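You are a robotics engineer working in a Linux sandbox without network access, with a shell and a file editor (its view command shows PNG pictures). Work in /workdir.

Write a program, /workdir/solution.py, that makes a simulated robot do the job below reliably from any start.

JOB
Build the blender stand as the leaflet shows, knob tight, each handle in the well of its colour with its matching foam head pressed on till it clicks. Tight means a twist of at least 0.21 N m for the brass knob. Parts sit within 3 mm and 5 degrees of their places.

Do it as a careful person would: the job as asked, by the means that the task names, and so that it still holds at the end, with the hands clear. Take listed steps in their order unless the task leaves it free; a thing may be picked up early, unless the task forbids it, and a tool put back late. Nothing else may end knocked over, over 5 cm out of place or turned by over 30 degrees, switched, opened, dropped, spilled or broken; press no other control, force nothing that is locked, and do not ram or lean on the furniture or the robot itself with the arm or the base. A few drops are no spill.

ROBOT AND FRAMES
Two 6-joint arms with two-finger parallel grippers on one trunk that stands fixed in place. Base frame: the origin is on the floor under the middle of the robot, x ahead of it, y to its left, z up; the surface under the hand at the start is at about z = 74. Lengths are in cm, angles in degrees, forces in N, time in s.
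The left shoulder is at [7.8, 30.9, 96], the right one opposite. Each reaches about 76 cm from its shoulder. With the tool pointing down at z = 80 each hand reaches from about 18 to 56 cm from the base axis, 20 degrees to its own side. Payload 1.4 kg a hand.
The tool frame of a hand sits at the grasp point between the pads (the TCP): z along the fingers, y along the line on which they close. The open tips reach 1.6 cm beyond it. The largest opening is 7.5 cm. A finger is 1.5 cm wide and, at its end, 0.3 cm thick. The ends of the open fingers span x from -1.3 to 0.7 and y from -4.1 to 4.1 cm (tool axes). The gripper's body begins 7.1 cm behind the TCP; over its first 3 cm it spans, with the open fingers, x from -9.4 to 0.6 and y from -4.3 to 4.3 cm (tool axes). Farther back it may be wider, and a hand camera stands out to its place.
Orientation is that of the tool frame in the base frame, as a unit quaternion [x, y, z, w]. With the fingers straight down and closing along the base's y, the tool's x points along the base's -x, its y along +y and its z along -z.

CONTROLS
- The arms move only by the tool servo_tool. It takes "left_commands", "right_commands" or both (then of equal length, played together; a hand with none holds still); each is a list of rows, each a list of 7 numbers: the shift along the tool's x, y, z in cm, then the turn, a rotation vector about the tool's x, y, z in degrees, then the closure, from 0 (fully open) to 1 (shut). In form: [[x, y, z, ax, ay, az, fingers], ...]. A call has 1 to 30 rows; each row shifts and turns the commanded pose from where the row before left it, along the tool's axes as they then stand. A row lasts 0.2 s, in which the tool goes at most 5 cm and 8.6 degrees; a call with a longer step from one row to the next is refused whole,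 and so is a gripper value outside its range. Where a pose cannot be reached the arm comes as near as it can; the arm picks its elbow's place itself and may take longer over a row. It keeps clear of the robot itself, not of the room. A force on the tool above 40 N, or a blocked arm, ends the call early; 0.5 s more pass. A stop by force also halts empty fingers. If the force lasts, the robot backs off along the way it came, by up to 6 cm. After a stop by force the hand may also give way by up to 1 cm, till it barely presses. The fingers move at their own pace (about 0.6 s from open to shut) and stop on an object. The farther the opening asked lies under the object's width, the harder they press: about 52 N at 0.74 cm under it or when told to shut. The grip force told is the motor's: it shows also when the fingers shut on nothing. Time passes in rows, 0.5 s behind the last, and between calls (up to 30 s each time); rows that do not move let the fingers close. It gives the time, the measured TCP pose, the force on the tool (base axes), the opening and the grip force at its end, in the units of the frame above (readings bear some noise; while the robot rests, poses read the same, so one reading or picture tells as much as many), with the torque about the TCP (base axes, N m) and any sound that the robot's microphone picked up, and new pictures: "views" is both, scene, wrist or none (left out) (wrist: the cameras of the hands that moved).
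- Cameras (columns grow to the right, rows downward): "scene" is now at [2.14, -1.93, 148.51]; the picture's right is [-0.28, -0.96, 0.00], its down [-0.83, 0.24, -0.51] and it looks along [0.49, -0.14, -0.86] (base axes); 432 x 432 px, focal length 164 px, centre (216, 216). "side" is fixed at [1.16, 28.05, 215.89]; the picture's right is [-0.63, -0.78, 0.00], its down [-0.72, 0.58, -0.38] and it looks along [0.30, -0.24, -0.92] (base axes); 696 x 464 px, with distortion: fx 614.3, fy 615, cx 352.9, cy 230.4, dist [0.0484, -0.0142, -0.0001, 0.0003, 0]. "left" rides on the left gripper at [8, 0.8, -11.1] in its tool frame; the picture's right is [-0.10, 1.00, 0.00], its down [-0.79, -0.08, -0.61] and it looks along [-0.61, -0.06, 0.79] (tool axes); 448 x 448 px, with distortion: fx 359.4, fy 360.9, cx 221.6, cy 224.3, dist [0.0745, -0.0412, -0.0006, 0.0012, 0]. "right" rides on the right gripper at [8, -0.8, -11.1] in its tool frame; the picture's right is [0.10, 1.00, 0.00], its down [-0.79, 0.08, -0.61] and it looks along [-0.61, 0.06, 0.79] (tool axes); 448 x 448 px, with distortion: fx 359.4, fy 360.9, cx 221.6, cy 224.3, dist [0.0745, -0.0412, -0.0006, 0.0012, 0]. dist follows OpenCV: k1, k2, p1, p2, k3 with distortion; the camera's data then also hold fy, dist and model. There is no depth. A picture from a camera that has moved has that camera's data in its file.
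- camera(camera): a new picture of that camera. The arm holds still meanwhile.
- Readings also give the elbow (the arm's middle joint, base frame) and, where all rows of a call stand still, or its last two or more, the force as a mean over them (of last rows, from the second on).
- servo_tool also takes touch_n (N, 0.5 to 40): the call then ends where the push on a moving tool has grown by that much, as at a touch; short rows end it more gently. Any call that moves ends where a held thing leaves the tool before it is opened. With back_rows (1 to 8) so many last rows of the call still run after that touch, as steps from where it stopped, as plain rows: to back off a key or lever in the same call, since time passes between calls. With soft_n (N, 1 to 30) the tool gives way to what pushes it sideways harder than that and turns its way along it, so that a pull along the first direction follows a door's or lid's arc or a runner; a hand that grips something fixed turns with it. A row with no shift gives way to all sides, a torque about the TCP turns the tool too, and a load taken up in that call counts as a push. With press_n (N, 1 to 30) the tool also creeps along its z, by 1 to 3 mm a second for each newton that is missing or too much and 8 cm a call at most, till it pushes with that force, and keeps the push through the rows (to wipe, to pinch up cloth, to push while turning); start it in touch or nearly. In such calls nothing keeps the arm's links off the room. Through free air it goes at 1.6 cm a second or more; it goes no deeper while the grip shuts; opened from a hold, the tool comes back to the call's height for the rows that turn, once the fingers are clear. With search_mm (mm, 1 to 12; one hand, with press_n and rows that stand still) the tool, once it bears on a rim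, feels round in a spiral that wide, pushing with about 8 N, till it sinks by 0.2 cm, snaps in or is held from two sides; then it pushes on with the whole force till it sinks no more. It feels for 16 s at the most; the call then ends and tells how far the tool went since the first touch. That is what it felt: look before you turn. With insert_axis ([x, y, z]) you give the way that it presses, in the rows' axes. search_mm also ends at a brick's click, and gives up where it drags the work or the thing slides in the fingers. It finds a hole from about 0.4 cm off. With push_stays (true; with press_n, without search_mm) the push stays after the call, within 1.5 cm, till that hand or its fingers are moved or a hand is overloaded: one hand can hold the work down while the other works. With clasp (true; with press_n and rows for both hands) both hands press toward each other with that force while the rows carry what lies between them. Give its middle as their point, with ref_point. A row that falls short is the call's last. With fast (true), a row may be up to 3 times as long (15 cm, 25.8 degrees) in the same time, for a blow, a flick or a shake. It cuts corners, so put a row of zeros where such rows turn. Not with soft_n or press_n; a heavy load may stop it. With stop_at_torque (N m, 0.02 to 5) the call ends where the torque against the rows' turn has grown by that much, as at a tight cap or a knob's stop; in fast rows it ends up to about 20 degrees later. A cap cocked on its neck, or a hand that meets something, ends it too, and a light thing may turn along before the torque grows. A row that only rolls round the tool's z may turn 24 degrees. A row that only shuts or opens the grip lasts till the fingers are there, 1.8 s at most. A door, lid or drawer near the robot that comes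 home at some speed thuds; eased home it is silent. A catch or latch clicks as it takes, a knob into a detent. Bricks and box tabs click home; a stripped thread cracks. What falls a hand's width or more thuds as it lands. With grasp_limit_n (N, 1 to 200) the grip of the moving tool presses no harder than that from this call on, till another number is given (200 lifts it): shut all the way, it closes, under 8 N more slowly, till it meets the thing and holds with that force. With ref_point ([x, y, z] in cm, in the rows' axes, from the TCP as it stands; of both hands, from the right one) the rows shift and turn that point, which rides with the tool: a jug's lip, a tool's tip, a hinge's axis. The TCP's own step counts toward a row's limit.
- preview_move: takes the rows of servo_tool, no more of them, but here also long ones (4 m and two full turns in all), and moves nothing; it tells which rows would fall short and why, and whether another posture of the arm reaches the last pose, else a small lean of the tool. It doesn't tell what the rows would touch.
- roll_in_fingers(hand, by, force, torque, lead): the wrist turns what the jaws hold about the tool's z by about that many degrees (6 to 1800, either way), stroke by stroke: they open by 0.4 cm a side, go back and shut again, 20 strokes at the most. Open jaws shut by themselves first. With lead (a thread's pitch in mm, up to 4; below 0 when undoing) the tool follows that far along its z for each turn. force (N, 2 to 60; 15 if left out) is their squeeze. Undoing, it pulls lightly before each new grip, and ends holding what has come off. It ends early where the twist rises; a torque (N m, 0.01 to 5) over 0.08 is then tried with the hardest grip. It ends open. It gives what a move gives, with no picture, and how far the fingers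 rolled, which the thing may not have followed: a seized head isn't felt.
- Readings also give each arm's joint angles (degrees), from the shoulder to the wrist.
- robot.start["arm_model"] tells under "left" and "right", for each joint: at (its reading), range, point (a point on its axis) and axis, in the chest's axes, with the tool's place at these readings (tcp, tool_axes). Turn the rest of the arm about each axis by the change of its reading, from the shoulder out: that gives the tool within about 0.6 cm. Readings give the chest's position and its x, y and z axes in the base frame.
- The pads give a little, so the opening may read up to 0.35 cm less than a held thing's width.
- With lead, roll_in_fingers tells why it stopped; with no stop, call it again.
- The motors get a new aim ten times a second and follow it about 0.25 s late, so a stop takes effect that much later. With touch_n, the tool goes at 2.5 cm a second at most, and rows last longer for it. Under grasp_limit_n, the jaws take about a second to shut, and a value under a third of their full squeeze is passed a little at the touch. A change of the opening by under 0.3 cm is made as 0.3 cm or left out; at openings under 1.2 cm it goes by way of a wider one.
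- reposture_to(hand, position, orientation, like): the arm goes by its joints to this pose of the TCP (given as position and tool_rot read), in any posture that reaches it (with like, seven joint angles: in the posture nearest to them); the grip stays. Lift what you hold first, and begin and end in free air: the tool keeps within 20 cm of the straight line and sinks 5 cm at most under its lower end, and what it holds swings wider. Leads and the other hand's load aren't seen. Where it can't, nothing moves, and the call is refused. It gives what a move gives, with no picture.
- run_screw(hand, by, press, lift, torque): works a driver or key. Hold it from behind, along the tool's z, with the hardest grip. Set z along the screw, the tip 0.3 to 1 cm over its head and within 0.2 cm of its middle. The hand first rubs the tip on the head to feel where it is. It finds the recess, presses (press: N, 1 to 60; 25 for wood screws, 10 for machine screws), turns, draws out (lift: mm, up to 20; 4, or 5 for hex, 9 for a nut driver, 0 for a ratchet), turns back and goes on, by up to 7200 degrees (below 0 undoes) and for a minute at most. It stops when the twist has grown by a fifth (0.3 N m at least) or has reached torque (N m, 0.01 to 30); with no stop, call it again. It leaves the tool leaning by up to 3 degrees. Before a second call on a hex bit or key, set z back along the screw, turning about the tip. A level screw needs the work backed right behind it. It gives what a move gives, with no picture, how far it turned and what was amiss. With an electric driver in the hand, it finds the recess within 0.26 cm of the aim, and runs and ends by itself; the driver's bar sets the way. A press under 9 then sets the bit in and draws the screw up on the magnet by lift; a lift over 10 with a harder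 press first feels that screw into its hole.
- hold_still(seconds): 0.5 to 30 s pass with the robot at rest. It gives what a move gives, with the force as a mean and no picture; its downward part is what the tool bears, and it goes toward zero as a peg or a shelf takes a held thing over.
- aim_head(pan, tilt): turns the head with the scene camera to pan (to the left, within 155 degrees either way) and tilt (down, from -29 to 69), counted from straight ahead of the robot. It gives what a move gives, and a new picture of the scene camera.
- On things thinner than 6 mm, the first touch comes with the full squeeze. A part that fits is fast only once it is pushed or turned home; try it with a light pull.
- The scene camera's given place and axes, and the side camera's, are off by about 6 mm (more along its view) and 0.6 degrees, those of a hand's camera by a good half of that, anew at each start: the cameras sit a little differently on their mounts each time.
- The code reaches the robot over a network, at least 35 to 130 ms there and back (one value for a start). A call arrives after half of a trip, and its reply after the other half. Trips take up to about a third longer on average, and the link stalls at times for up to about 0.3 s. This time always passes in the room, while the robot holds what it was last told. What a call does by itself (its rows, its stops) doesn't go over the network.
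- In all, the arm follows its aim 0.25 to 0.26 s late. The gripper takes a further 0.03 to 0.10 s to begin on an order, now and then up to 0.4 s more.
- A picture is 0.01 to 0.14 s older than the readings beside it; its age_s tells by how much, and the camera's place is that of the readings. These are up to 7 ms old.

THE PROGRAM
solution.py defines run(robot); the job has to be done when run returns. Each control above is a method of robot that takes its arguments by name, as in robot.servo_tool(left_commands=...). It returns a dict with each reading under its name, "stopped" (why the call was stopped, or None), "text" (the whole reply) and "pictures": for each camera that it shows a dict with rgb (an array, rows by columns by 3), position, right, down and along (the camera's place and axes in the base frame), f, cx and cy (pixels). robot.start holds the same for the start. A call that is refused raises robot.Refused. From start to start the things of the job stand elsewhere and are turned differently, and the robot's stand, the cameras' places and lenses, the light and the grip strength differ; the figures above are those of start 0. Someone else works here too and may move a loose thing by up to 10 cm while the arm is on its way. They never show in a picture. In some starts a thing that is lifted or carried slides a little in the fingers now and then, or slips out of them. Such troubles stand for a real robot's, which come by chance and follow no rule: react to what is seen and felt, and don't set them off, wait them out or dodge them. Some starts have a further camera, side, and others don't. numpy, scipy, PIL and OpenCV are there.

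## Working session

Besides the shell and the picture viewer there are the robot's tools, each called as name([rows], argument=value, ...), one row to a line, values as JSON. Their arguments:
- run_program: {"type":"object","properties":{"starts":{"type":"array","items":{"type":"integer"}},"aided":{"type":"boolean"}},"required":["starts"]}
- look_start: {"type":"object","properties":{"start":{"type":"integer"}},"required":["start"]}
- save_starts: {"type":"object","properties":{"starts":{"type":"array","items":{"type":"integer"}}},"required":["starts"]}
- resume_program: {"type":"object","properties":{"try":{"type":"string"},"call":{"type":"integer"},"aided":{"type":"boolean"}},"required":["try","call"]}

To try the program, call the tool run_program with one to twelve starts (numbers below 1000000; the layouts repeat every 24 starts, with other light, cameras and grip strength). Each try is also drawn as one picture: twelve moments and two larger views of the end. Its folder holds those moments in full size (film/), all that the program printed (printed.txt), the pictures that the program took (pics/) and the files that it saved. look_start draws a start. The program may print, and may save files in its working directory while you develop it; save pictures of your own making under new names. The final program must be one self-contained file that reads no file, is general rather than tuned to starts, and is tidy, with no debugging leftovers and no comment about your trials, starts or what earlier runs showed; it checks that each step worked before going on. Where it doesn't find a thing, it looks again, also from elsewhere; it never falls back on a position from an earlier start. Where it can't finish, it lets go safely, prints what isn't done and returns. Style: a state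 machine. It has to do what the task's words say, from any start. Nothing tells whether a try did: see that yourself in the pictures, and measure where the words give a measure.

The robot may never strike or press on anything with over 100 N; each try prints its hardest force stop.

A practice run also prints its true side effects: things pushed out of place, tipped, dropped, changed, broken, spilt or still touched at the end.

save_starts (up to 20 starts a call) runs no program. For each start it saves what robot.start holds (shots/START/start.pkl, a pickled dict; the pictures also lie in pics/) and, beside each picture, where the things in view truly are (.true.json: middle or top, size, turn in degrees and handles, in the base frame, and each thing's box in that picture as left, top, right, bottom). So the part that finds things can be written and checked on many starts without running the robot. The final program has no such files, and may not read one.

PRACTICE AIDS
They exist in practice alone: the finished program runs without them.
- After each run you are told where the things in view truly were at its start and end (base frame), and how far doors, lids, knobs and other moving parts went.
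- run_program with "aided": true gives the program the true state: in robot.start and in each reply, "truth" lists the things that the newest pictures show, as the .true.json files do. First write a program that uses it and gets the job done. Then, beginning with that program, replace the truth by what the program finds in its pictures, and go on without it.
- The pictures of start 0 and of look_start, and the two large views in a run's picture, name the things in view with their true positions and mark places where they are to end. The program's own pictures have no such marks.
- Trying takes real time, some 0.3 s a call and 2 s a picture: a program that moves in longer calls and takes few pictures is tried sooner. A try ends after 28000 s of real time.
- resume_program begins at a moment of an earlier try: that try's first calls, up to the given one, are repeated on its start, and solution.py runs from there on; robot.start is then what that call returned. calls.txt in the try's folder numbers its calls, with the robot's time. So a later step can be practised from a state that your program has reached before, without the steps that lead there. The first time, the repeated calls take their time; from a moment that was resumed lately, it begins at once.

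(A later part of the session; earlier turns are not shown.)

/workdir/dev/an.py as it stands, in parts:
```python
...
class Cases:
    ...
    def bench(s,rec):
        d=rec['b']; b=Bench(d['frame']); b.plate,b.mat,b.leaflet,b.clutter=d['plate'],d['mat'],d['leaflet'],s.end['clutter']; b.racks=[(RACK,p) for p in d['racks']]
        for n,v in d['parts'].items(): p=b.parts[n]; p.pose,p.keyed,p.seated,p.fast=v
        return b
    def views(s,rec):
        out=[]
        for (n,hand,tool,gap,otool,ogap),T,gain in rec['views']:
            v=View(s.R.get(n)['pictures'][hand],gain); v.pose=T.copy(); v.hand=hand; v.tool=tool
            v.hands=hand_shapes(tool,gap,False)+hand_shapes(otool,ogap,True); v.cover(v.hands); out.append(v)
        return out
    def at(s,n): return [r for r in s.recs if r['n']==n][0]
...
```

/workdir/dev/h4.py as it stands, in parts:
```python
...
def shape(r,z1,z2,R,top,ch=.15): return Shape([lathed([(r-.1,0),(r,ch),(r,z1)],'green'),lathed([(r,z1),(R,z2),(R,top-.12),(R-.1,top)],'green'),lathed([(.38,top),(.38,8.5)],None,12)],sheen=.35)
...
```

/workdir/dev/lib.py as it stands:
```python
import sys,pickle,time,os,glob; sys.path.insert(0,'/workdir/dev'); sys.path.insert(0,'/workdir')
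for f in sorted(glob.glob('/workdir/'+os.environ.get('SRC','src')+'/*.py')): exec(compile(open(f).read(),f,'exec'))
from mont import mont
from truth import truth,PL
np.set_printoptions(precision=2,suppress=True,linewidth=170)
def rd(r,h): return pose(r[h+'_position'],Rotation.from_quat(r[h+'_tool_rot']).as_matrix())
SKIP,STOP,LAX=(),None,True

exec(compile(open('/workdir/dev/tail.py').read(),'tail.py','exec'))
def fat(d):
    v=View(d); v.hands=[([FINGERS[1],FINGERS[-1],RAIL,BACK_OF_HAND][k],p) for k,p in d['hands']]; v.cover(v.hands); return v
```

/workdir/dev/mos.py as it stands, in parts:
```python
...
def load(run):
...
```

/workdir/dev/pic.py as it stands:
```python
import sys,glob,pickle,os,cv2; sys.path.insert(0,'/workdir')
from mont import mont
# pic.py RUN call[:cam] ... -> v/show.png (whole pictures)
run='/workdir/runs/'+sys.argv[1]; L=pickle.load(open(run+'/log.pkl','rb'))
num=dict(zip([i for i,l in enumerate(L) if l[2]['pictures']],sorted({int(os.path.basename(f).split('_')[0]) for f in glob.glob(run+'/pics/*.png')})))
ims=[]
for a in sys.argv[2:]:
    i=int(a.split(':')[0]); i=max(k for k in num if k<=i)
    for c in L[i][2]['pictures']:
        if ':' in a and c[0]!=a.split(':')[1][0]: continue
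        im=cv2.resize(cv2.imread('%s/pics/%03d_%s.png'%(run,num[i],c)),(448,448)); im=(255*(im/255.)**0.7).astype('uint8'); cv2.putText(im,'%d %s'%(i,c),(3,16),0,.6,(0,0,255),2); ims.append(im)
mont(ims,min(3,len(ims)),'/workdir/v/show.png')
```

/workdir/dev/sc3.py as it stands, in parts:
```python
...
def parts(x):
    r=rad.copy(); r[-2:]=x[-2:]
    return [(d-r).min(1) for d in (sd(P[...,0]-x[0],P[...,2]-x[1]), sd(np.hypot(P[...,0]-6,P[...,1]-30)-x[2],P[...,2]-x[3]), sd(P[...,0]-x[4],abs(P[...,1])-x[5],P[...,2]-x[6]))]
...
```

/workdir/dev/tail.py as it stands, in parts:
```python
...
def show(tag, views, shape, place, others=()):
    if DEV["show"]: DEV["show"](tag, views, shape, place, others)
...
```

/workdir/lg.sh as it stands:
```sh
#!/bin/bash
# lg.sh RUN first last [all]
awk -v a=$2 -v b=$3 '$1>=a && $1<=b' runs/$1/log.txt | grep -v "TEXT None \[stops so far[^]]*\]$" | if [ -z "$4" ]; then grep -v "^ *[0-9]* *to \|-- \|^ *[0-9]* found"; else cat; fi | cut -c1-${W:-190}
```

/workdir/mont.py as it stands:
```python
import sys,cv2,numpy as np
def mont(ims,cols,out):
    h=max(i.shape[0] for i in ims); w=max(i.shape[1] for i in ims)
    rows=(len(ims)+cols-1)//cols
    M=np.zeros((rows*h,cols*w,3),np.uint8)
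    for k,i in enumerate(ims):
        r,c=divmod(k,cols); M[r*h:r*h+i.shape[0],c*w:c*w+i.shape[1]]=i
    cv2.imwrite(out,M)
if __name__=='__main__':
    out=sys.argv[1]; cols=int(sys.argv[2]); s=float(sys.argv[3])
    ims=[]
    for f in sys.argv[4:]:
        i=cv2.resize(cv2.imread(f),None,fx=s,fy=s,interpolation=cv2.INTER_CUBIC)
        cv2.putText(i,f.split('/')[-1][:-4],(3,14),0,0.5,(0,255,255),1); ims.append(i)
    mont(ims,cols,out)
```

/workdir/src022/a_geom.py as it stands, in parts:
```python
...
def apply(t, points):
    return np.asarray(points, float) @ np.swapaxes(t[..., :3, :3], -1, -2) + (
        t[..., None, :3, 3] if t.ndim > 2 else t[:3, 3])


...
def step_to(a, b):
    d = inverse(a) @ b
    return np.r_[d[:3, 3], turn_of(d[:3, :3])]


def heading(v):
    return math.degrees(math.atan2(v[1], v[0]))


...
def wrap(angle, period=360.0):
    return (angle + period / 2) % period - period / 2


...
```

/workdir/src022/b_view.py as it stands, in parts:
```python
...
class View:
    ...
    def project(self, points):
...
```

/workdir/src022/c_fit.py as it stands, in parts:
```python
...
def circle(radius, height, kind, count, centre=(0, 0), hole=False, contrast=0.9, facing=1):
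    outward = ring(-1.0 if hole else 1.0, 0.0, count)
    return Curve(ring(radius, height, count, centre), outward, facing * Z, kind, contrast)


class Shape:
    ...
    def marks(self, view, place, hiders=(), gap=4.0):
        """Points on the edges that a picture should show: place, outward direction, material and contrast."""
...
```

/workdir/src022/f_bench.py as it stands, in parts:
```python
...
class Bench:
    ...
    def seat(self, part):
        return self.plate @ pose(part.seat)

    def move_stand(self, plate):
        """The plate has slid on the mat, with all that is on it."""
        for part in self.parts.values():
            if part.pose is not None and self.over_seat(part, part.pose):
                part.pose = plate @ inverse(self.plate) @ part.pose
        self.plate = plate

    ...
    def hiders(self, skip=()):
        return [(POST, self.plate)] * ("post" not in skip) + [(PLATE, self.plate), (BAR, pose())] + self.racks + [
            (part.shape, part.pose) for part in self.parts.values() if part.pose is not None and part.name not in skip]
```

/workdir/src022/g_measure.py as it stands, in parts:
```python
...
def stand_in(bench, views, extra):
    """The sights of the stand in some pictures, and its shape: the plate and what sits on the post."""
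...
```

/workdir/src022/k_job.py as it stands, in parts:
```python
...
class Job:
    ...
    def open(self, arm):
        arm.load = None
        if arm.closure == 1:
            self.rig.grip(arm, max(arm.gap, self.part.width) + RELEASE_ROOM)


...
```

```bash
cd /workdir; W=200 ./lg.sh 022_start95 715 812 all | grep -v "^ *[0-9]* *to" ; cd dev; python3 pic.py 022_start95 783 806 809 812 817 821
```

```text
 718 inspect orange handle [27.84 15.51 75.39] slope 20.54 yaw 0.02 share 0.67 80 like 0.68 [43.14 39.79 8.38 20.54 105.79] [0.74 1.00 0.95 1.35 0.98]
 718 -- plan orange handle
 718 -- approach orange handle
 718 pick right cost 0.16 angles [73.64 40.34 88.78 23.80 15.77 -13.89] tilt 31.04
 722 hover [0.30 -0.38 0.67] share 0.54 56
 722 -- descend orange handle
 726 -- grasp orange handle
 728 grasp: miss [-0.01 0.06 -0.04 -0.20 -0.11 -0.24] gap 2.70 of 2.50 force [-0.58 0.44 4.17] moved [-0.04 -0.03 0.06 0.17 -0.28 0.08] sag [0.21 0.46 -0.71 0.19 0.10 0.25]
 729 -- heft orange handle
 730   slid? [0.15 1.45 -0.23 8.79 -0.33 -0.27] 0.40 37 was 0.51 52
 730   slid? [-0.09 -0.02 -0.07 -1.70 1.35 -0.15] 0.51 52 was 0.51 52
 730 held [-0.09 -0.06 0.01 -0.99 1.05 0.05] share 0.51 52 gap 2.70
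 730 -- carry orange handle
 730 put True [41.04 -12.43 76.15] slope 0.00 angles [26.94 22.67 110.53 25.45 0.43 -1.91] tilt 21.36
 731 -- align orange handle
 731 observer -85.29 [-15.88 20.69 6.99]
 736   slid? [0.05 0.71 -0.73 5.37 -0.69 -0.10] 0.39 56 was 0.50 70
 736   slid? [0.05 0.62 0.07 5.15 -1.17 0.17] 0.52 73 was 0.50 70
 736   sight: change [-0.09 0.61 0.04 5.07 -0.52 0.44] share 0.50 70 at [-0.05 0.77 5.87 5.17 -0.36 0.39] [0.10 0.10]
 741   slid? [-0.08 0.00 -0.06 -0.30 1.99 -0.41] 0.46 69 was 0.53 80
 741   slid? [-0.04 0.05 -1.18 0.04 0.05 0.06] 0.50 64 was 0.53 80
 741   sight: change [-0.08 0.05 -0.04 0.24 1.66 -0.64] share 0.53 80 at [-0.09 -0.05 4.85 0.19 1.50 -0.53] [0.10 0.10]
 741 -- insert orange handle
 746   PECK 1
 749   slid? [-0.11 -0.55 -0.16 -4.49 0.87 -0.42] 0.62 95 was 0.59 91
 749   slid? [-0.12 -0.55 -0.16 -4.43 0.94 -0.38] 0.59 91 was 0.59 91
 749   sight: change [-0.12 -0.55 -0.16 -4.42 0.97 -0.30] share 0.59 91 at [-0.12 -0.55 5.02 -4.32 0.87 -0.27] [0.10 0.10]
 756   PECK 2
 760   slid? [-0.18 -1.20 0.03 -9.40 1.02 -0.44] 0.51 82 was 0.62 98
 760   slid? [-0.21 -1.27 -0.53 -9.12 1.79 -0.48] 0.39 63 was 0.62 98
 760   sight: change [-0.19 -1.17 0.28 -9.44 2.05 -0.44] share 0.62 98 at [-0.15 -1.03 5.60 -9.49 1.89 -0.40] [0.10 0.10]
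 768   PECK 3
 771   slid? [-0.10 -1.09 -0.23 -8.83 -0.28 -0.66] 0.58 98 was 0.50 82
 771   slid? [-0.11 -1.05 -0.33 -8.21 0.09 -0.64] 0.46 79 was 0.50 82
 771   sight: change [-0.12 -0.94 0.12 -7.51 0.92 -1.07] share 0.50 82 at [-0.20 -1.24 5.46 -7.62 0.86 -0.74] [0.10 0.10]
 780   PECK 4
 783   slid? [-0.16 -1.89 0.06 -16.29 -0.04 -0.48] 0.50 89 was 0.43 70
 783   slid? [-0.15 -1.91 -0.10 -15.80 -0.43 -0.88] 0.39 72 was 0.43 70
 783   sight: change [-0.02 0.09 0.01 0.98 -0.03 0.16] share 0.43 70 at [-0.14 0.17 5.25 1.19 0.16 0.38] [0.10 0.10]
 803 -- release orange handle
 805 -- check orange handle
 806 check orange handle [-0.07 0.08 0.21] slope 5.34 yaw 39.98 share 0.37 48 sz 0.02 [0.10 0.10]
 809   stand moved [0.25 -0.18 -0.00 0.00 0.00 -0.82] 0.96 223
 809 check orange handle [-0.12 0.25 0.25] slope 3.11 yaw 40.15 share 0.44 24 sz 0.08 [0.10]
 812   stand moved [-0.07 0.24 0.00 -0.00 0.00 1.19] 0.90 99
 812 check orange handle [0.04 0.03 0.12] slope 0.20 yaw 40.00 share 0.32 12 sz 0.08 [0.10]
 812 PRINT Trouble: the orange handle isn't in its place.
 812 -- recover orange handle
 812 -- choose orange handle
 812 -- locate orange handle
```

View /workdir/v/show.png

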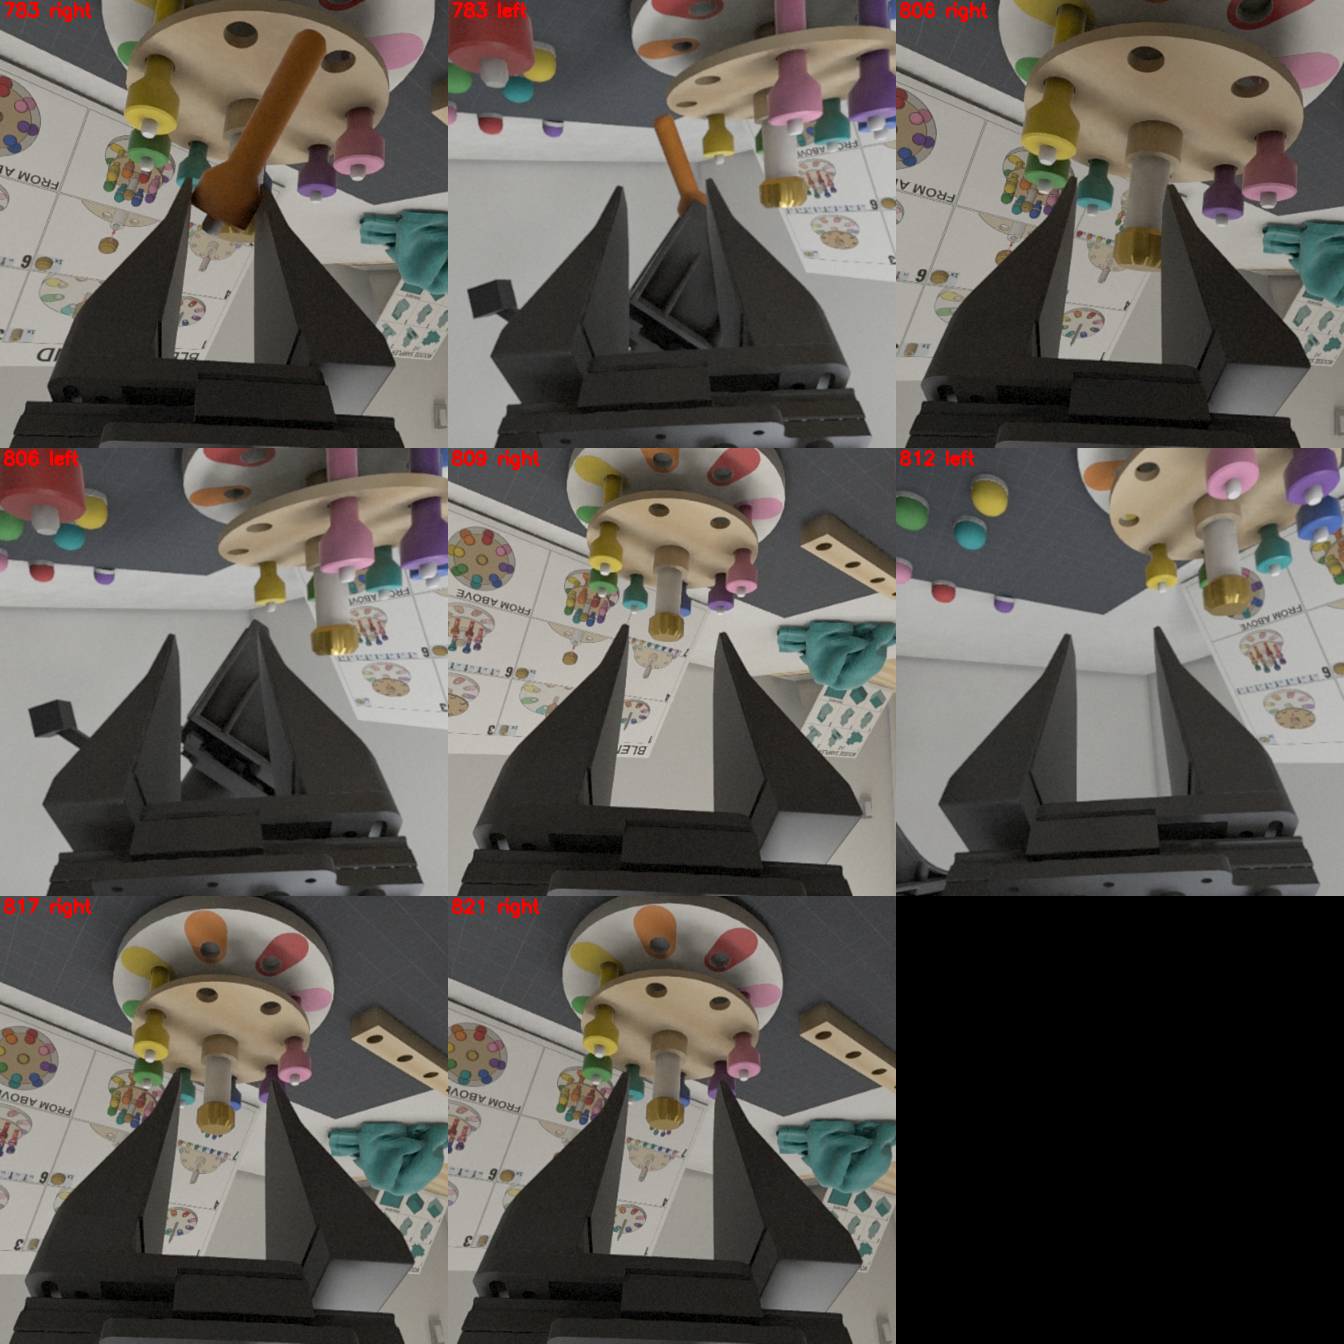

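```bash
cd /workdir/dev; python3 pic.py 022_start95 716 718 722 730 736; cp ../v/show.png ../v/a.png; python3 pic.py 022_start90 718 723 731 737 1143; cp ../v/show.png ../v/b.png
```

```text
(no output)
```

View /workdir/v/a.png

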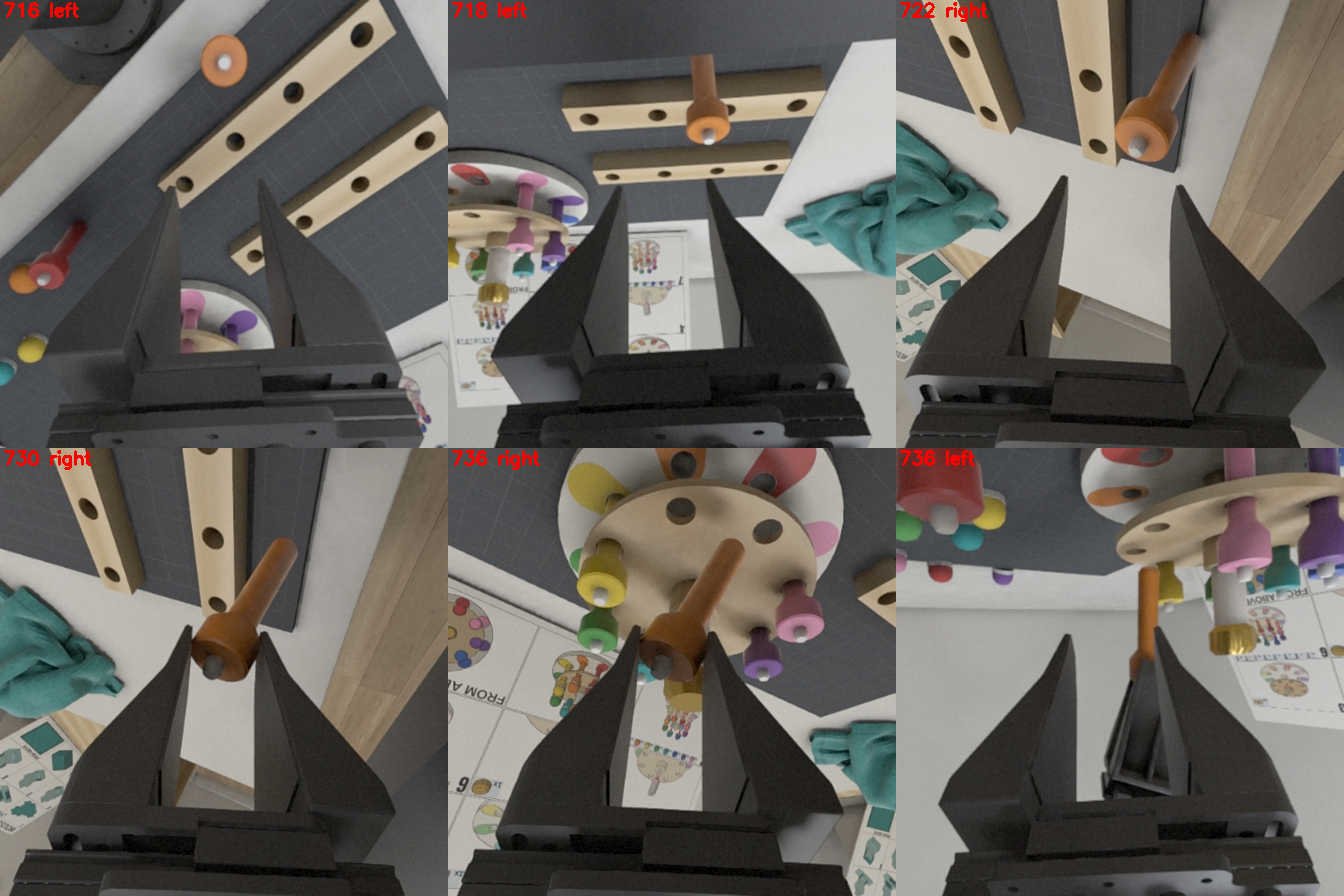

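View /workdir/v/b.png

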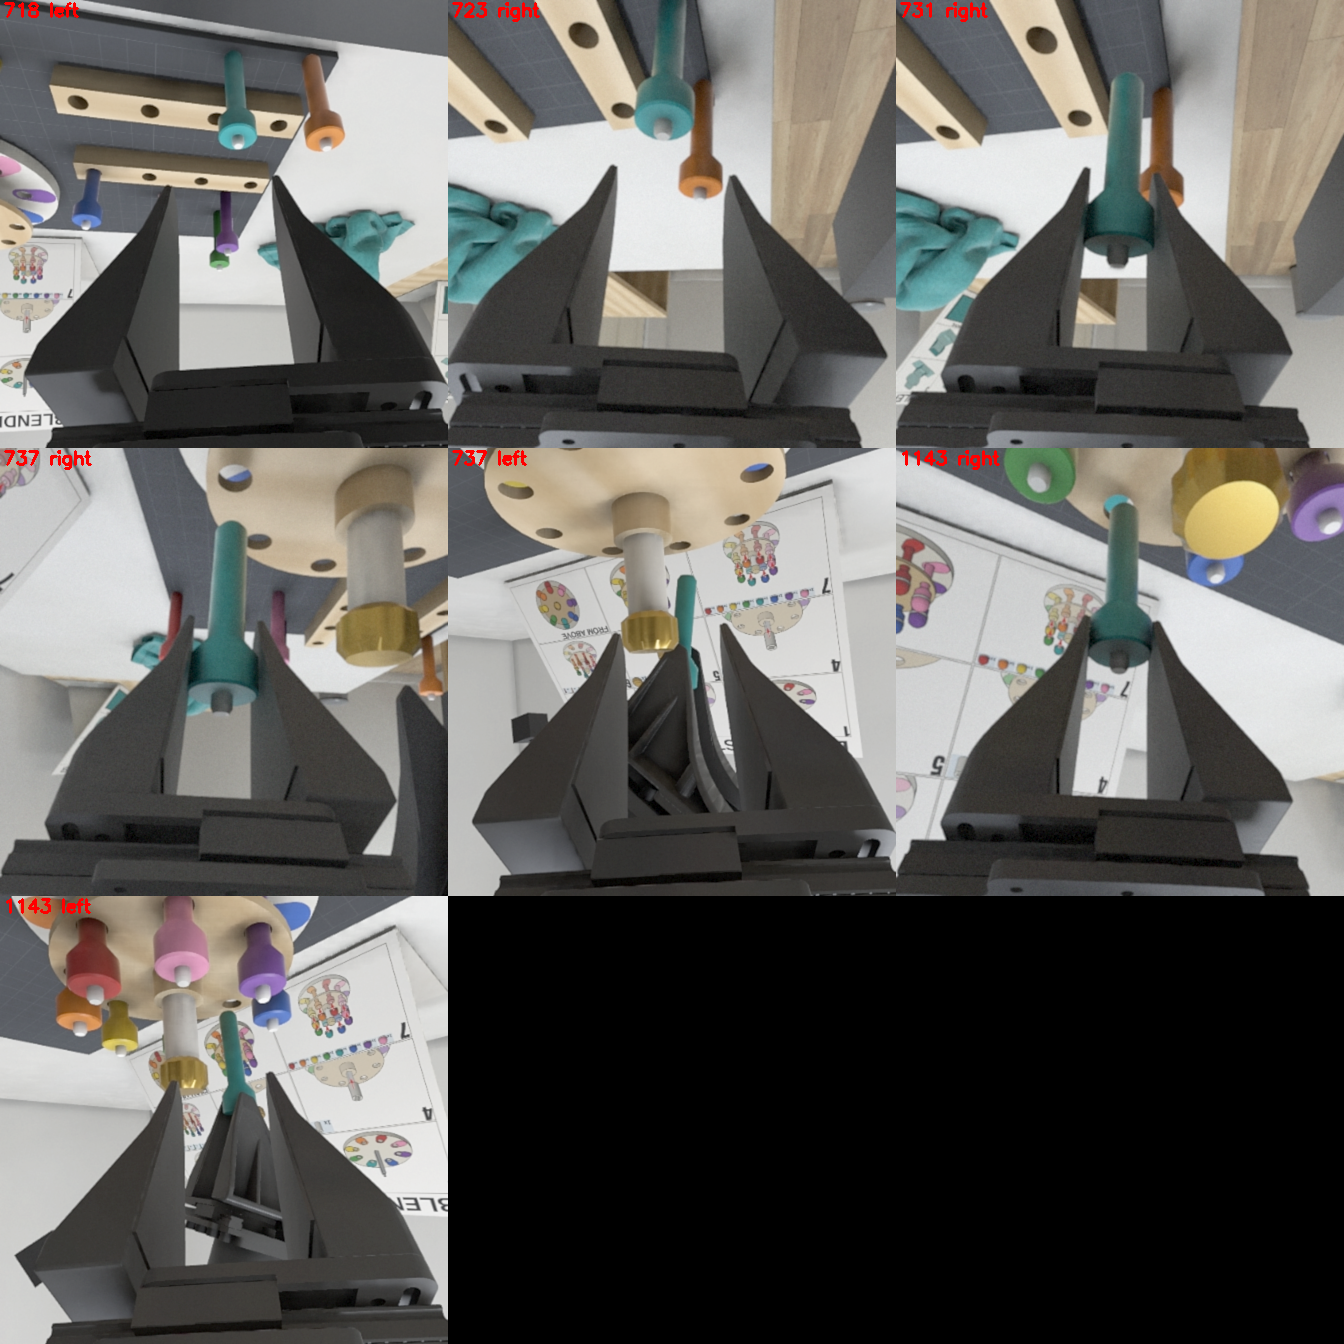

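```bash
sleep 420; cat /tmp/an1.txt /tmp/an2.txt; ls /workdir/an
```

```text
Trouble: the green handle isn't in its place.
Trouble: the green handle isn't in its place.
Trouble: the purple head isn't in its place.
Trouble: the purple handle is nowhere to be seen.
Trouble: the purple handle is nowhere to be seen.
Trouble: the purple handle is nowhere to be seen.
Trouble: the purple handle is nowhere to be seen.
Not done: purple handle, purple head, pink head, red head, orange head.
022_start85 81 1427
Trouble: the teal head or the stand has shifted.
Trouble: the teal head isn't in the hand as it should be.
Trouble: the blue head isn't where it was.
Trouble: the purple head isn't in the hand as it should be.
Not done: teal handle, teal head.
022_start80 72 1657
022_start80.pkl
022_start85.pkl
```

```bash
cd /workdir/dev && cat > t41.py <<'E'
from an import *
C=Cases(sys.argv[1]); ims=[]
for n in map(int,sys.argv[2:]):
    r=C.at(n); b=C.bench(r); V=C.views(r); b.move_stand(r['plate'])
    print(n,'plate',b.plate[:2,3],heading(b.plate[:3,0]),'disc rel',step_to(b.seat(b.parts['disc']),b.parts['disc'].pose),r['slack'])
    for v,T in zip(V,r['after']):
        print('  anchor step',step_to(v.pose,T)); v.pose=T
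        held=[(b.parts[r['part']].shape,p) for p in r['held']]
        S,stand=stand_in(b,[v],held)
        im=cv2.resize(np.clip(v.rgb*v.gain,0,255).astype(np.uint8)[...,::-1],None,fx=2,fy=2,interpolation=cv2.INTER_CUBIC)
        for pts,_,kind,_ in stand.marks(v,b.plate,S[0][1]):
            for q in v.project(apply(b.plate,pts))*2+0.5: cv2.circle(im,tuple(np.rint(q).astype(int).tolist()),1,(255,0,255),-1)
        for p in b.parts.values():
            if p.seated and p.kind=='handle':
                for pts,_,kind,_ in p.shape.marks(v,b.seat(p),v.hands+b.hiders((p.name,))):
                    for q in v.project(apply(b.seat(p),pts))*2+0.5: cv2.circle(im,tuple(np.rint(q).astype(int).tolist()),1,(0,255,255),-1)
        im=im[:520]; cv2.putText(im,'%d %s'%(n,v.hand),(3,20),0,.7,(0,0,255),2); ims.append(im)
mont(ims,2,'/workdir/v/show.png')
E
python3 t41.py 022_start85 412 471 1209 
```

```text
412 plate [ 45.7  -11.91] -0.5404015965127619 disc rel [ 0.08  0.02 -0.05  0.45  0.12 -2.75] [4.0, 0.1]
  anchor step [0. 0. 0. 0. 0. 0.]
  anchor step [ 0.09 -0.17  0.01 -0.17 -0.47 -0.24]
471 plate [ 45.56 -11.56] 0.009085333167387417 disc rel [ 0.04 -0.01 -0.05  0.45 -0.02 -3.05] [0.1, 0.1]
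  anchor step [ 0.06  0.24 -0.14  0.44 -0.    0.36]
  anchor step [ 0.19 -0.03  0.    0.08  0.2  -0.03]
1209 plate [ 45.7  -11.66] 0.7068470593422237 disc rel [-0.04 -0.06 -0.02  0.02 -0.11 -2.85] [0.1, 0.1]
  anchor step [-0.24  0.24 -0.11  0.66  0.64  0.26]
  anchor step [ 0.02 -0.24  0.09 -0.21  0.53 -0.13]
```

View /workdir/v/show.png

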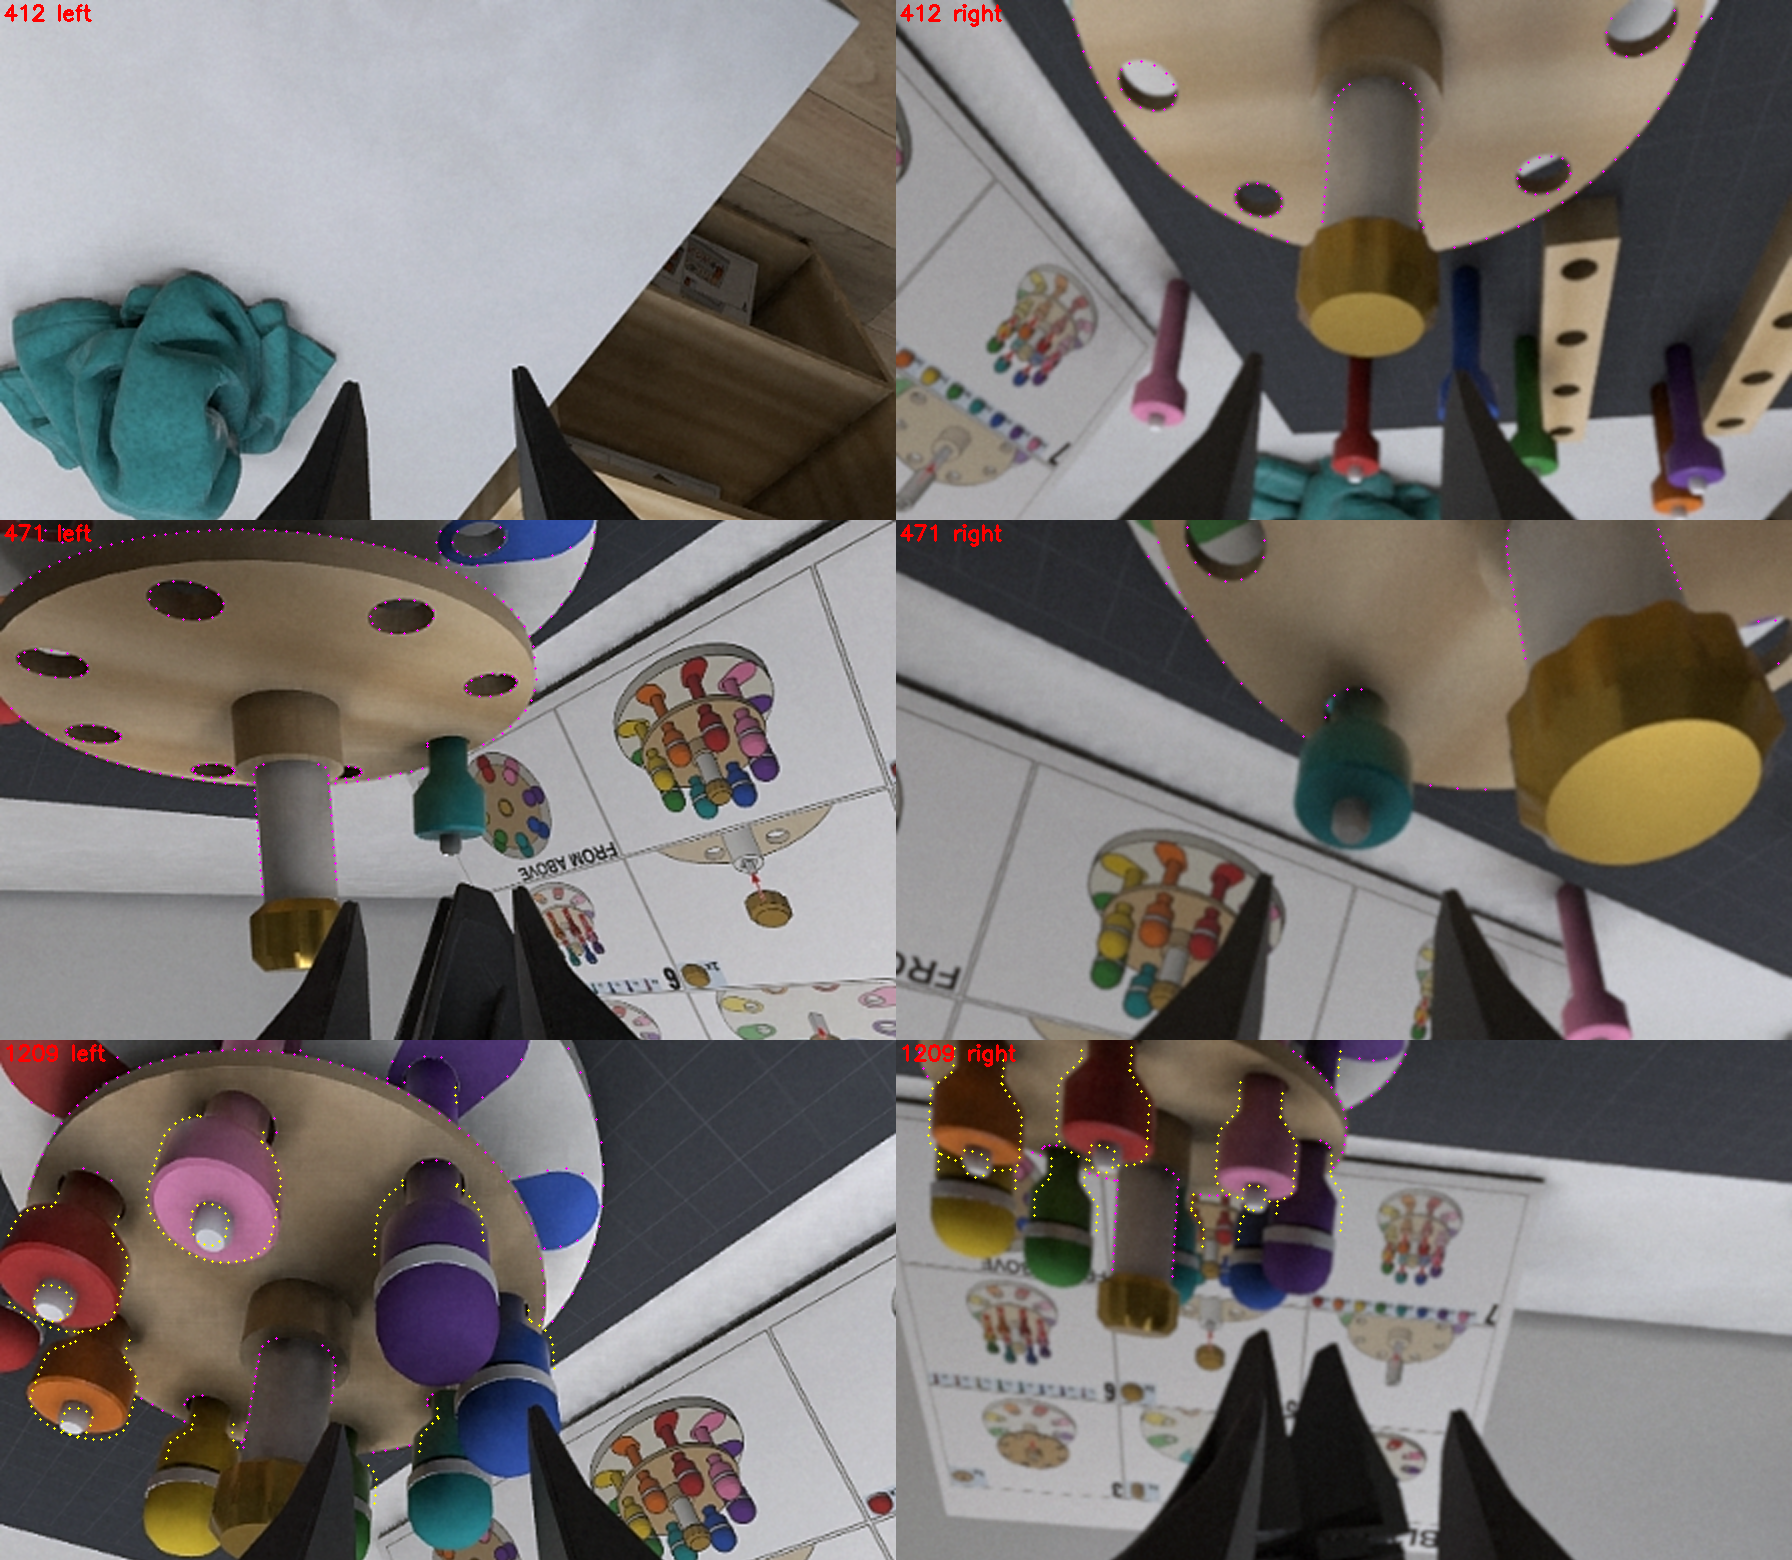

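```bash
cd /workdir; for r in runs/019_* runs/022_*; do echo "$r pecks $(grep -c PECK $r/log.txt) $(grep -h 'check disc \[' $r/log.txt | cut -c1-90 | tail -1)"; done; cat /tmp/an1.txt /tmp/an2.txt | grep start
```

```text
runs/019_start48 pecks 3  160 check disc [0.01 -0.01 0.07] slope 0.38 yaw -0.95 share 0.89 220 sz 0.01 [0.10 0.10]
runs/019_start49 pecks 5  161 check disc [-0.01 -0.01 0.08] slope 0.39 yaw -0.07 share 0.94 167 sz 0.01 [0.10 0.10]
runs/019_start50 pecks 5  177 check disc [0.02 0.00 0.09] slope 0.21 yaw -0.21 share 0.94 159 sz 0.02 [0.10 4.00]
runs/019_start51 pecks 12  188 check disc [-0.00 -0.01 0.06] slope 0.35 yaw 0.21 share 0.89 182 sz 0.01 [0.10 0.10]
runs/019_start52 pecks 4  159 check disc [0.01 0.01 0.08] slope 0.28 yaw -0.17 share 0.92 219 sz 0.01 [0.10 0.10]
runs/019_start58 pecks 9  162 check disc [0.03 0.02 0.12] slope 0.23 yaw -0.32 share 0.95 169 sz 0.01 [0.10 0.10]
runs/019_start59 pecks 5  187 check disc [0.05 -0.01 0.07] slope 0.11 yaw 0.10 share 0.93 170 sz 0.01 [0.10 0.10]
runs/019_start60 pecks 1  162 check disc [0.01 0.02 0.08] slope 0.17 yaw 0.23 share 0.95 166 sz 0.01 [0.10 0.10]
runs/019_start62 pecks 0  159 check disc [0.05 -0.01 0.09] slope 0.12 yaw -0.30 share 0.95 174 sz 0.01 [0.10 0.10]
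runs/019_start64 pecks 1  250 check disc [0.03 -0.01 0.12] slope 0.13 yaw -0.44 share 1.00 162 sz 0.01 [0.10 0.10]
runs/019_start65 pecks 2  207 check disc [-0.03 0.01 0.07] slope 0.41 yaw -0.15 share 0.89 174 sz 0.01 [0.10 0.10]
runs/019_start70 pecks 7  188 check disc [-0.02 0.04 0.09] slope 0.18 yaw 0.17 share 0.95 166 sz 0.01 [0.10 0.10]
runs/022_start77 pecks 2  163 check disc [0.00 0.01 0.07] slope 0.41 yaw -0.30 share 0.91 207 sz 0.01 [0.10 0.10]
runs/022_start78 pecks 16  159 check disc [0.04 -0.01 0.09] slope 0.09 yaw -0.17 share 0.92 170 sz 0.01 [0.10 0.10]
runs/022_start79 pecks 3  186 check disc [0.02 0.02 0.07] slope 0.15 yaw -0.04 share 0.88 161 sz 0.01 [0.10 0.10]
runs/022_start80 pecks 1  161 check disc [0.00 0.01 0.09] slope 0.16 yaw 0.29 share 0.97 177 sz 0.01 [0.10 0.10]
runs/022_start81 pecks 16  159 check disc [0.05 0.03 0.06] slope 0.12 yaw -0.50 share 0.95 163 sz 0.01 [0.10 0.10]
runs/022_start85 pecks 11  159 check disc [0.08 0.01 -0.05] slope 0.47 yaw -2.75 share 0.89 199 sz 0.01 [0.10 0.10]
runs/022_start87 pecks 2  168 check disc [0.01 0.03 0.11] slope 0.14 yaw 0.22 share 0.96 182 sz 0.01 [0.10 0.10]
runs/022_start90 pecks 6  314 check disc [-0.00 0.03 0.08] slope 0.30 yaw 0.23 share 0.86 173 sz 0.01 [0.10 0.10]
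runs/022_start91 pecks 7  189 check disc [0.03 0.04 0.11] slope 0.33 yaw -0.14 share 0.84 158 sz 0.01 [0.10 0.10]
runs/022_start92 pecks 7  157 check disc [0.02 -0.00 0.08] slope 0.09 yaw -0.42 share 0.94 175 sz 0.01 [0.10 0.10]
runs/022_start93 pecks 4  159 check disc [0.04 -0.00 0.07] slope 0.38 yaw 0.23 share 0.86 202 sz 0.01 [0.10 0.10]
runs/022_start95 pecks 10  170 check disc [-0.01 0.04 0.07] slope 0.31 yaw 0.62 share 0.88 205 sz 0.01 [0.10 0.10]
022_start85 81 1427
022_start80 72 1657
```

```bash
cd /workdir; W=200 ./lg.sh 022_start85 112 160 all;  W=200 ./lg.sh 022_start93 100 175 all | grep -v "^ *[0-9]* *to" 
```

```text
 115 inspect disc [53.21 -30.94 74.79] slope 0.05 yaw 3.32 share 0.94 181 like 0.90 [0.05 0.05 0.05] [1.84 1.84 1.84]
 115 -- plan disc
 115 -- approach disc
 115 pick right cost 0.08 angles [-1.22 50.18 79.04 36.29 -3.69 -14.07] tilt 14.95
 118 hover [-0.01 0.07 -0.09] share 1.00 172
 118 -- descend disc
 122 -- grasp disc
 124 grasp: miss [-0.01 0.01 0.07 0.05 0.14 0.18] gap 3.04 of 3.20 force [-7.69 -0.61 2.64] moved [-0.03 0.06 0.02 -0.01 0.04 0.02] sag [0.16 -0.02 -0.04 -0.01 0.17 0.04]
 125 -- heft disc
 126 held [0.03 0.10 0.02 -0.18 -0.04 0.23] share 0.90 167 gap 3.04
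 126 -- carry disc
 126 put True [45.59 -11.94 80.00] slope 0.00 angles [24.52 37.16 89.29 38.87 3.56 14.10] tilt 15.09
 127 -- align disc
 127 observer -98.06 [-3.47 26.36 4.69]
 129    to 9.21 [0.04 -0.03 -0.05 -0.09 -0.06 -0.13] F [5.62 2.73 1.00] T [0.01 0.08 0.07] rise 9.15
 130    to 8.95 [0.02 -0.03 -0.06 -0.13 -0.11 -0.06] F [7.44 3.28 0.03] T [0.00 0.09 0.02] rise 8.89
 131   sight: change [-0.05 0.01 -0.07 -0.02 0.12 -0.15] share 0.84 263 at [-0.02 -0.03 8.83 -0.13 -0.01 -0.27] [4.00 0.10]
 132    to 8.57 [-0.01 -0.04 -0.03 -0.13 -0.17 -0.16] F [6.40 3.12 0.54] T [0.02 0.08 0.01] rise 8.54
 133    to 8.31 [0.04 -0.03 -0.07 -0.05 -0.24 -0.22] F [3.79 2.47 0.23] T [0.00 0.06 -0.03] rise 8.24
 134    to 8.05 [0.00 -0.02 -0.02 -0.08 -0.21 -0.15] F [0.99 0.75 1.45] T [-0.01 0.06 0.00] rise 8.03
 135   sight: change [-0.03 0.04 -0.05 0.01 -0.06 -0.02] share 0.89 308 at [-0.03 0.01 7.97 -0.08 -0.25 -0.17] [4.00 0.10]
 135 -- insert disc
 136    to 7.73 [0.02 -0.06 0.10 -0.03 -0.30 -0.34] F [1.10 0.66 1.19] T [-0.03 0.05 0.00] rise 7.82
 137    to 7.48 [-0.02 -0.06 0.05 -0.14 0.06 -0.30] F [-4.52 -2.02 -0.28] T [-0.05 0.06 -0.07] rise 7.53
 138    to 7.24 [0.08 -0.00 0.11 -0.10 -0.13 -0.28] F [-0.40 0.42 1.47] T [-0.02 0.07 0.00] rise 7.34
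 139    to 6.99 [0.00 0.04 0.08 -0.12 -0.03 -0.18] F [-1.63 -0.95 1.17] T [-0.01 0.10 -0.01] rise 7.07
 140    to 6.75 [0.00 -0.01 0.08 -0.12 -0.08 -0.21] F [-0.44 0.18 2.00] T [-0.04 0.06 -0.07] rise 6.83
 141    to 6.59 [0.01 0.01 0.06 -0.12 -0.09 -0.20] F [-0.46 0.10 1.98] T [-0.01 0.08 -0.02] rise 6.65
 142    to 6.35 [0.06 0.03 0.01 -0.12 -0.07 -0.20] F [-0.34 -0.13 1.93] T [-0.04 0.03 -0.06] rise 6.36
 143    to 6.11 [-0.01 -0.05 -0.22 -0.16 0.05 0.30] F [-1.19 -0.16 0.82] T [-0.03 0.04 -0.05] rise 5.90
 144    to 5.87 [-0.01 -0.02 -0.15 -0.15 0.01 0.32] F [1.53 0.84 0.73] T [-0.01 0.04 -0.08] rise 5.73
 145    to 5.63 [0.03 -0.03 0.08 -0.10 -0.03 0.25] F [0.40 0.66 1.49] T [-0.05 0.04 -0.03] rise 5.71
 146    to 5.39 [0.01 0.01 0.06 -0.15 0.02 0.34] F [-1.36 -0.40 1.68] T [-0.07 0.10 -0.03] rise 5.45
 147    to 5.15 [0.04 -0.04 -0.05 -0.03 -0.15 0.25] F [1.66 1.15 1.36] T [-0.04 0.05 -0.02] rise 5.10
 148    to 4.50 [-0.00 0.01 0.10 -0.02 -0.20 0.34] F [-0.18 0.08 2.10] T [-0.07 0.06 -0.05] rise 4.60
 149    to 3.90 [-0.03 -0.01 0.06 -0.06 -0.00 0.23] F [-4.12 -1.74 0.59] T [-0.07 0.05 0.02] rise 3.96
 150    to 3.30 [-0.06 -0.02 0.04 -0.02 0.13 0.17] F [-0.41 0.18 2.08] T [-0.07 0.03 0.03] rise 3.34
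 151    to 2.70 [-0.05 0.00 0.07 -0.03 0.15 0.18] F [-0.45 0.00 1.83] T [-0.08 0.01 0.03] rise 2.77
 152    to 2.10 [-0.05 0.00 0.08 -0.02 0.31 0.18] F [-2.68 -0.55 3.14] T [-0.07 0.02 0.06] rise 2.20
 153    to 1.50 [-0.05 -0.02 0.18 -0.02 0.32 0.16] F [-1.71 -0.09 4.84] T [-0.10 -0.06 0.06] rise 1.74
 154    to 0.90 [-0.06 0.01 0.14 0.02 0.35 0.18] F [-1.24 0.08 2.99] T [-0.09 0.06 0.02] rise 1.06
 155    to 0.30 [-0.11 -0.03 0.03 0.03 0.39 0.12] F [-1.62 0.18 2.40] T [-0.07 0.06 0.01] rise 0.34
 156    to -0.30 [-0.08 0.01 0.17 0.07 0.37 0.18] F [-0.33 -0.16 6.31] T [-0.04 -0.04 0.03] rise -0.04
 156 -- release disc
 158 -- check disc
 159 check disc [0.08 0.01 -0.05] slope 0.47 yaw -2.75 share 0.89 199 sz 0.01 [0.10 0.10]
 159 -- choose disc
 159 -- locate sleeve
 105 -- release spacer
 107 -- check spacer
 108 check spacer [0.01 0.01 0.08] slope 0.01 yaw -0.15 share 1.00 9 sz 0.03 [0.10 0.10]
 108 -- choose spacer
 108 -- locate disc
 113 inspect disc [49.24 -31.36 74.79] slope 0.12 yaw -0.71 share 0.91 177 like 0.90 [0.12 1.88 0.12] [1.80 1.78 1.80]
 113 -- plan disc
 113 -- approach disc
 113 pick right cost 0.10 angles [-1.89 42.35 93.60 29.69 -4.05 -15.68] tilt 14.91
 116 hover [-0.01 0.05 -0.10] share 1.00 175
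 116 -- descend disc
 120 -- grasp disc
 122 grasp: miss [0.10 -0.04 0.03 0.09 0.01 0.25] gap 2.99 of 3.20 force [-0.39 -0.03 3.62] moved [0.02 -0.11 0.01 -0.06 -0.05 0.16] sag [0.02 -0.05 0.04 -0.05 -0.00 0.04]
 123 -- heft disc
 124 held [-0.04 -0.00 -0.01 -0.02 0.14 0.04] share 0.94 172 gap 2.99
 124 -- carry disc
 124 put True [46.02 -7.61 79.99] slope 0.00 angles [29.20 42.41 80.27 42.58 3.75 14.37] tilt 15.19
 125 -- align disc
 125 observer -63.12 [-20.49 20.49 7.76]
 129   sight: change [-0.02 -0.08 -0.08 -0.18 0.21 -0.05] share 0.89 338 at [0.06 -0.04 8.96 -0.02 0.09 -0.30] [4.00 0.10]
 134   sight: change [-0.02 0.02 -0.03 -0.03 -0.02 -0.01] share 0.90 352 at [0.02 0.02 8.11 0.08 -0.15 -0.27] [4.00 0.10]
 134 -- insert disc
 156 -- release disc
 158 -- check disc
 159 check disc [0.04 -0.00 0.07] slope 0.38 yaw 0.23 share 0.86 202 sz 0.01 [0.10 0.10]
 159 -- choose disc
 159 -- locate sleeve
 164 inspect sleeve [25.45 5.23 74.87] slope 0.06 yaw -16.38 share 1.00 84 like 0.96 [0.06 0.49 0.50] [1.96 1.95 1.95]
 164 -- plan sleeve
 164 -- approach sleeve
 164 pick right cost 0.19 angles [60.92 35.82 103.03 26.83 -4.57 -17.12] tilt 15.01
 168 hover [-0.09 0.25 0.23] share 0.99 81
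 168 -- descend sleeve
 172 -- grasp sleeve
 174 grasp: miss [0.04 0.01 -0.04 -0.04 0.08 0.08] gap 2.06 of 2.20 force [0.62 2.21 4.88] moved [0.03 0.01 0.02 -0.05 -0.07 0.25] sag [-0.05 0.03 -0.06 -0.08 0.04 -0.08]
 175 -- heft sleeve
```

```bash
cd /workdir/dev && cat > t42.py <<'E'
from an import *
for f in sorted(glob.glob('/workdir/an/*.pkl')):
    recs,end,cal=pickle.load(open(f,'rb')); out=[]; last=None
    for r in recs:
        d=r['b']; p=d['parts']['disc']
        if p[2] and r['part']!=last:
            out.append('%s %.1f/%.1f'%(''.join(w[0:2] for w in r['part'].split()),heading(d['plate'][:3,0]),wrap(heading(p[0][:3,0])-heading(d['plate'][:3,0]),90))); last=r['part']
    print(f[-11:-4],' '.join(out))
E
sleep 500; python3 t42.py
```

```text
start78 sl 0.9/-0.2 kn 0.9/-0.2 teha -0.5/-0.2 blha -0.5/-0.0 grha -0.5/-0.1 puha -0.5/-0.1 yeha -0.5/-0.1 piha -0.5/-0.2 orha -0.5/-0.5 reha -0.5/-0.4 tehe -0.5/-0.9 blhe -0.5/-0.9 grhe -0.6/-0.9 yehe 0.5/-0.9 puhe 0.5/-0.9 orhe 0.3/-0.9 pihe -0.1/-0.9 rehe -0.1/-0.9
start80 sl -0.3/0.3 kn -0.3/0.3 teha -2.0/0.3 blha -2.0/0.2 grha -2.0/0.0 puha -2.0/0.2 yeha -2.0/0.0 piha -2.0/-0.0 orha -2.0/-0.1 reha -2.0/-0.6 tehe -2.0/-0.7 blhe -2.0/-0.7 grhe -1.0/-0.7 puhe -1.0/-0.7 yehe -0.6/-0.7 pihe -1.0/-0.7 orhe -0.8/-0.7 rehe -0.8/-0.7 tehe -0.8/-0.7
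start85 sl 0.0/-2.7 kn 1.0/-2.7 teha -0.5/-2.7 grha 0.0/-3.1 blha 0.7/-3.1 yeha 0.7/-2.9 puha 0.7/-2.7 orha 0.7/-2.7 piha 0.7/-2.5 reha 0.7/-2.5 tehe 0.7/-2.8 grhe 0.7/-2.8 blhe 0.7/-2.8 yehe 1.4/-2.8 puhe 0.5/-2.8
start90 sl -0.7/0.2 kn -0.7/0.2 teha -4.9/0.2 blha -4.9/0.3 grha -4.9/0.3 puha -4.9/0.1 yeha -4.9/0.1 piha -4.9/0.1 orha -3.8/-0.5 reha -3.8/-0.8 teha -3.8/-1.3 tehe -3.8/-0.9 grhe -3.8/-0.9 puhe -3.8/-0.9 yehe -2.5/-0.9 pihe -2.5/-0.9 orhe -2.5/-0.9 rehe -2.5/-0.9 blhe -2.5/-0.9
start92 sl -1.4/-0.4 kn -1.4/-0.4 teha -2.7/-0.4 blha -2.7/-0.3 grha -3.8/-0.2 puha -2.9/-0.1 yeha -2.4/-0.4 piha -2.1/-0.5 orha -2.1/-0.6 reha -2.1/-0.6 tehe -2.1/-0.5 blhe -2.5/-0.5 grhe -2.5/-0.5 puhe -3.0/-0.5 yehe -2.5/-0.5 pihe -2.5/-0.5 orhe -2.5/-0.5 rehe -2.5/-0.5
start93 sl -0.7/0.2 kn -0.7/0.2 teha -3.6/0.2 blha -3.6/0.1 grha -2.0/-1.2 puha -2.0/-1.3 yeha -2.0/-1.3 piha -2.0/-1.5 orha -2.0/-1.5 reha -2.0/-1.5 tehe -2.0/-1.6 blhe -2.0/-1.6 grhe -2.0/-1.6 puhe -2.0/-1.6 yehe -2.0/-1.6 pihe -2.0/-1.6 orhe -2.0/-1.6 rehe -2.0/-1.6
```

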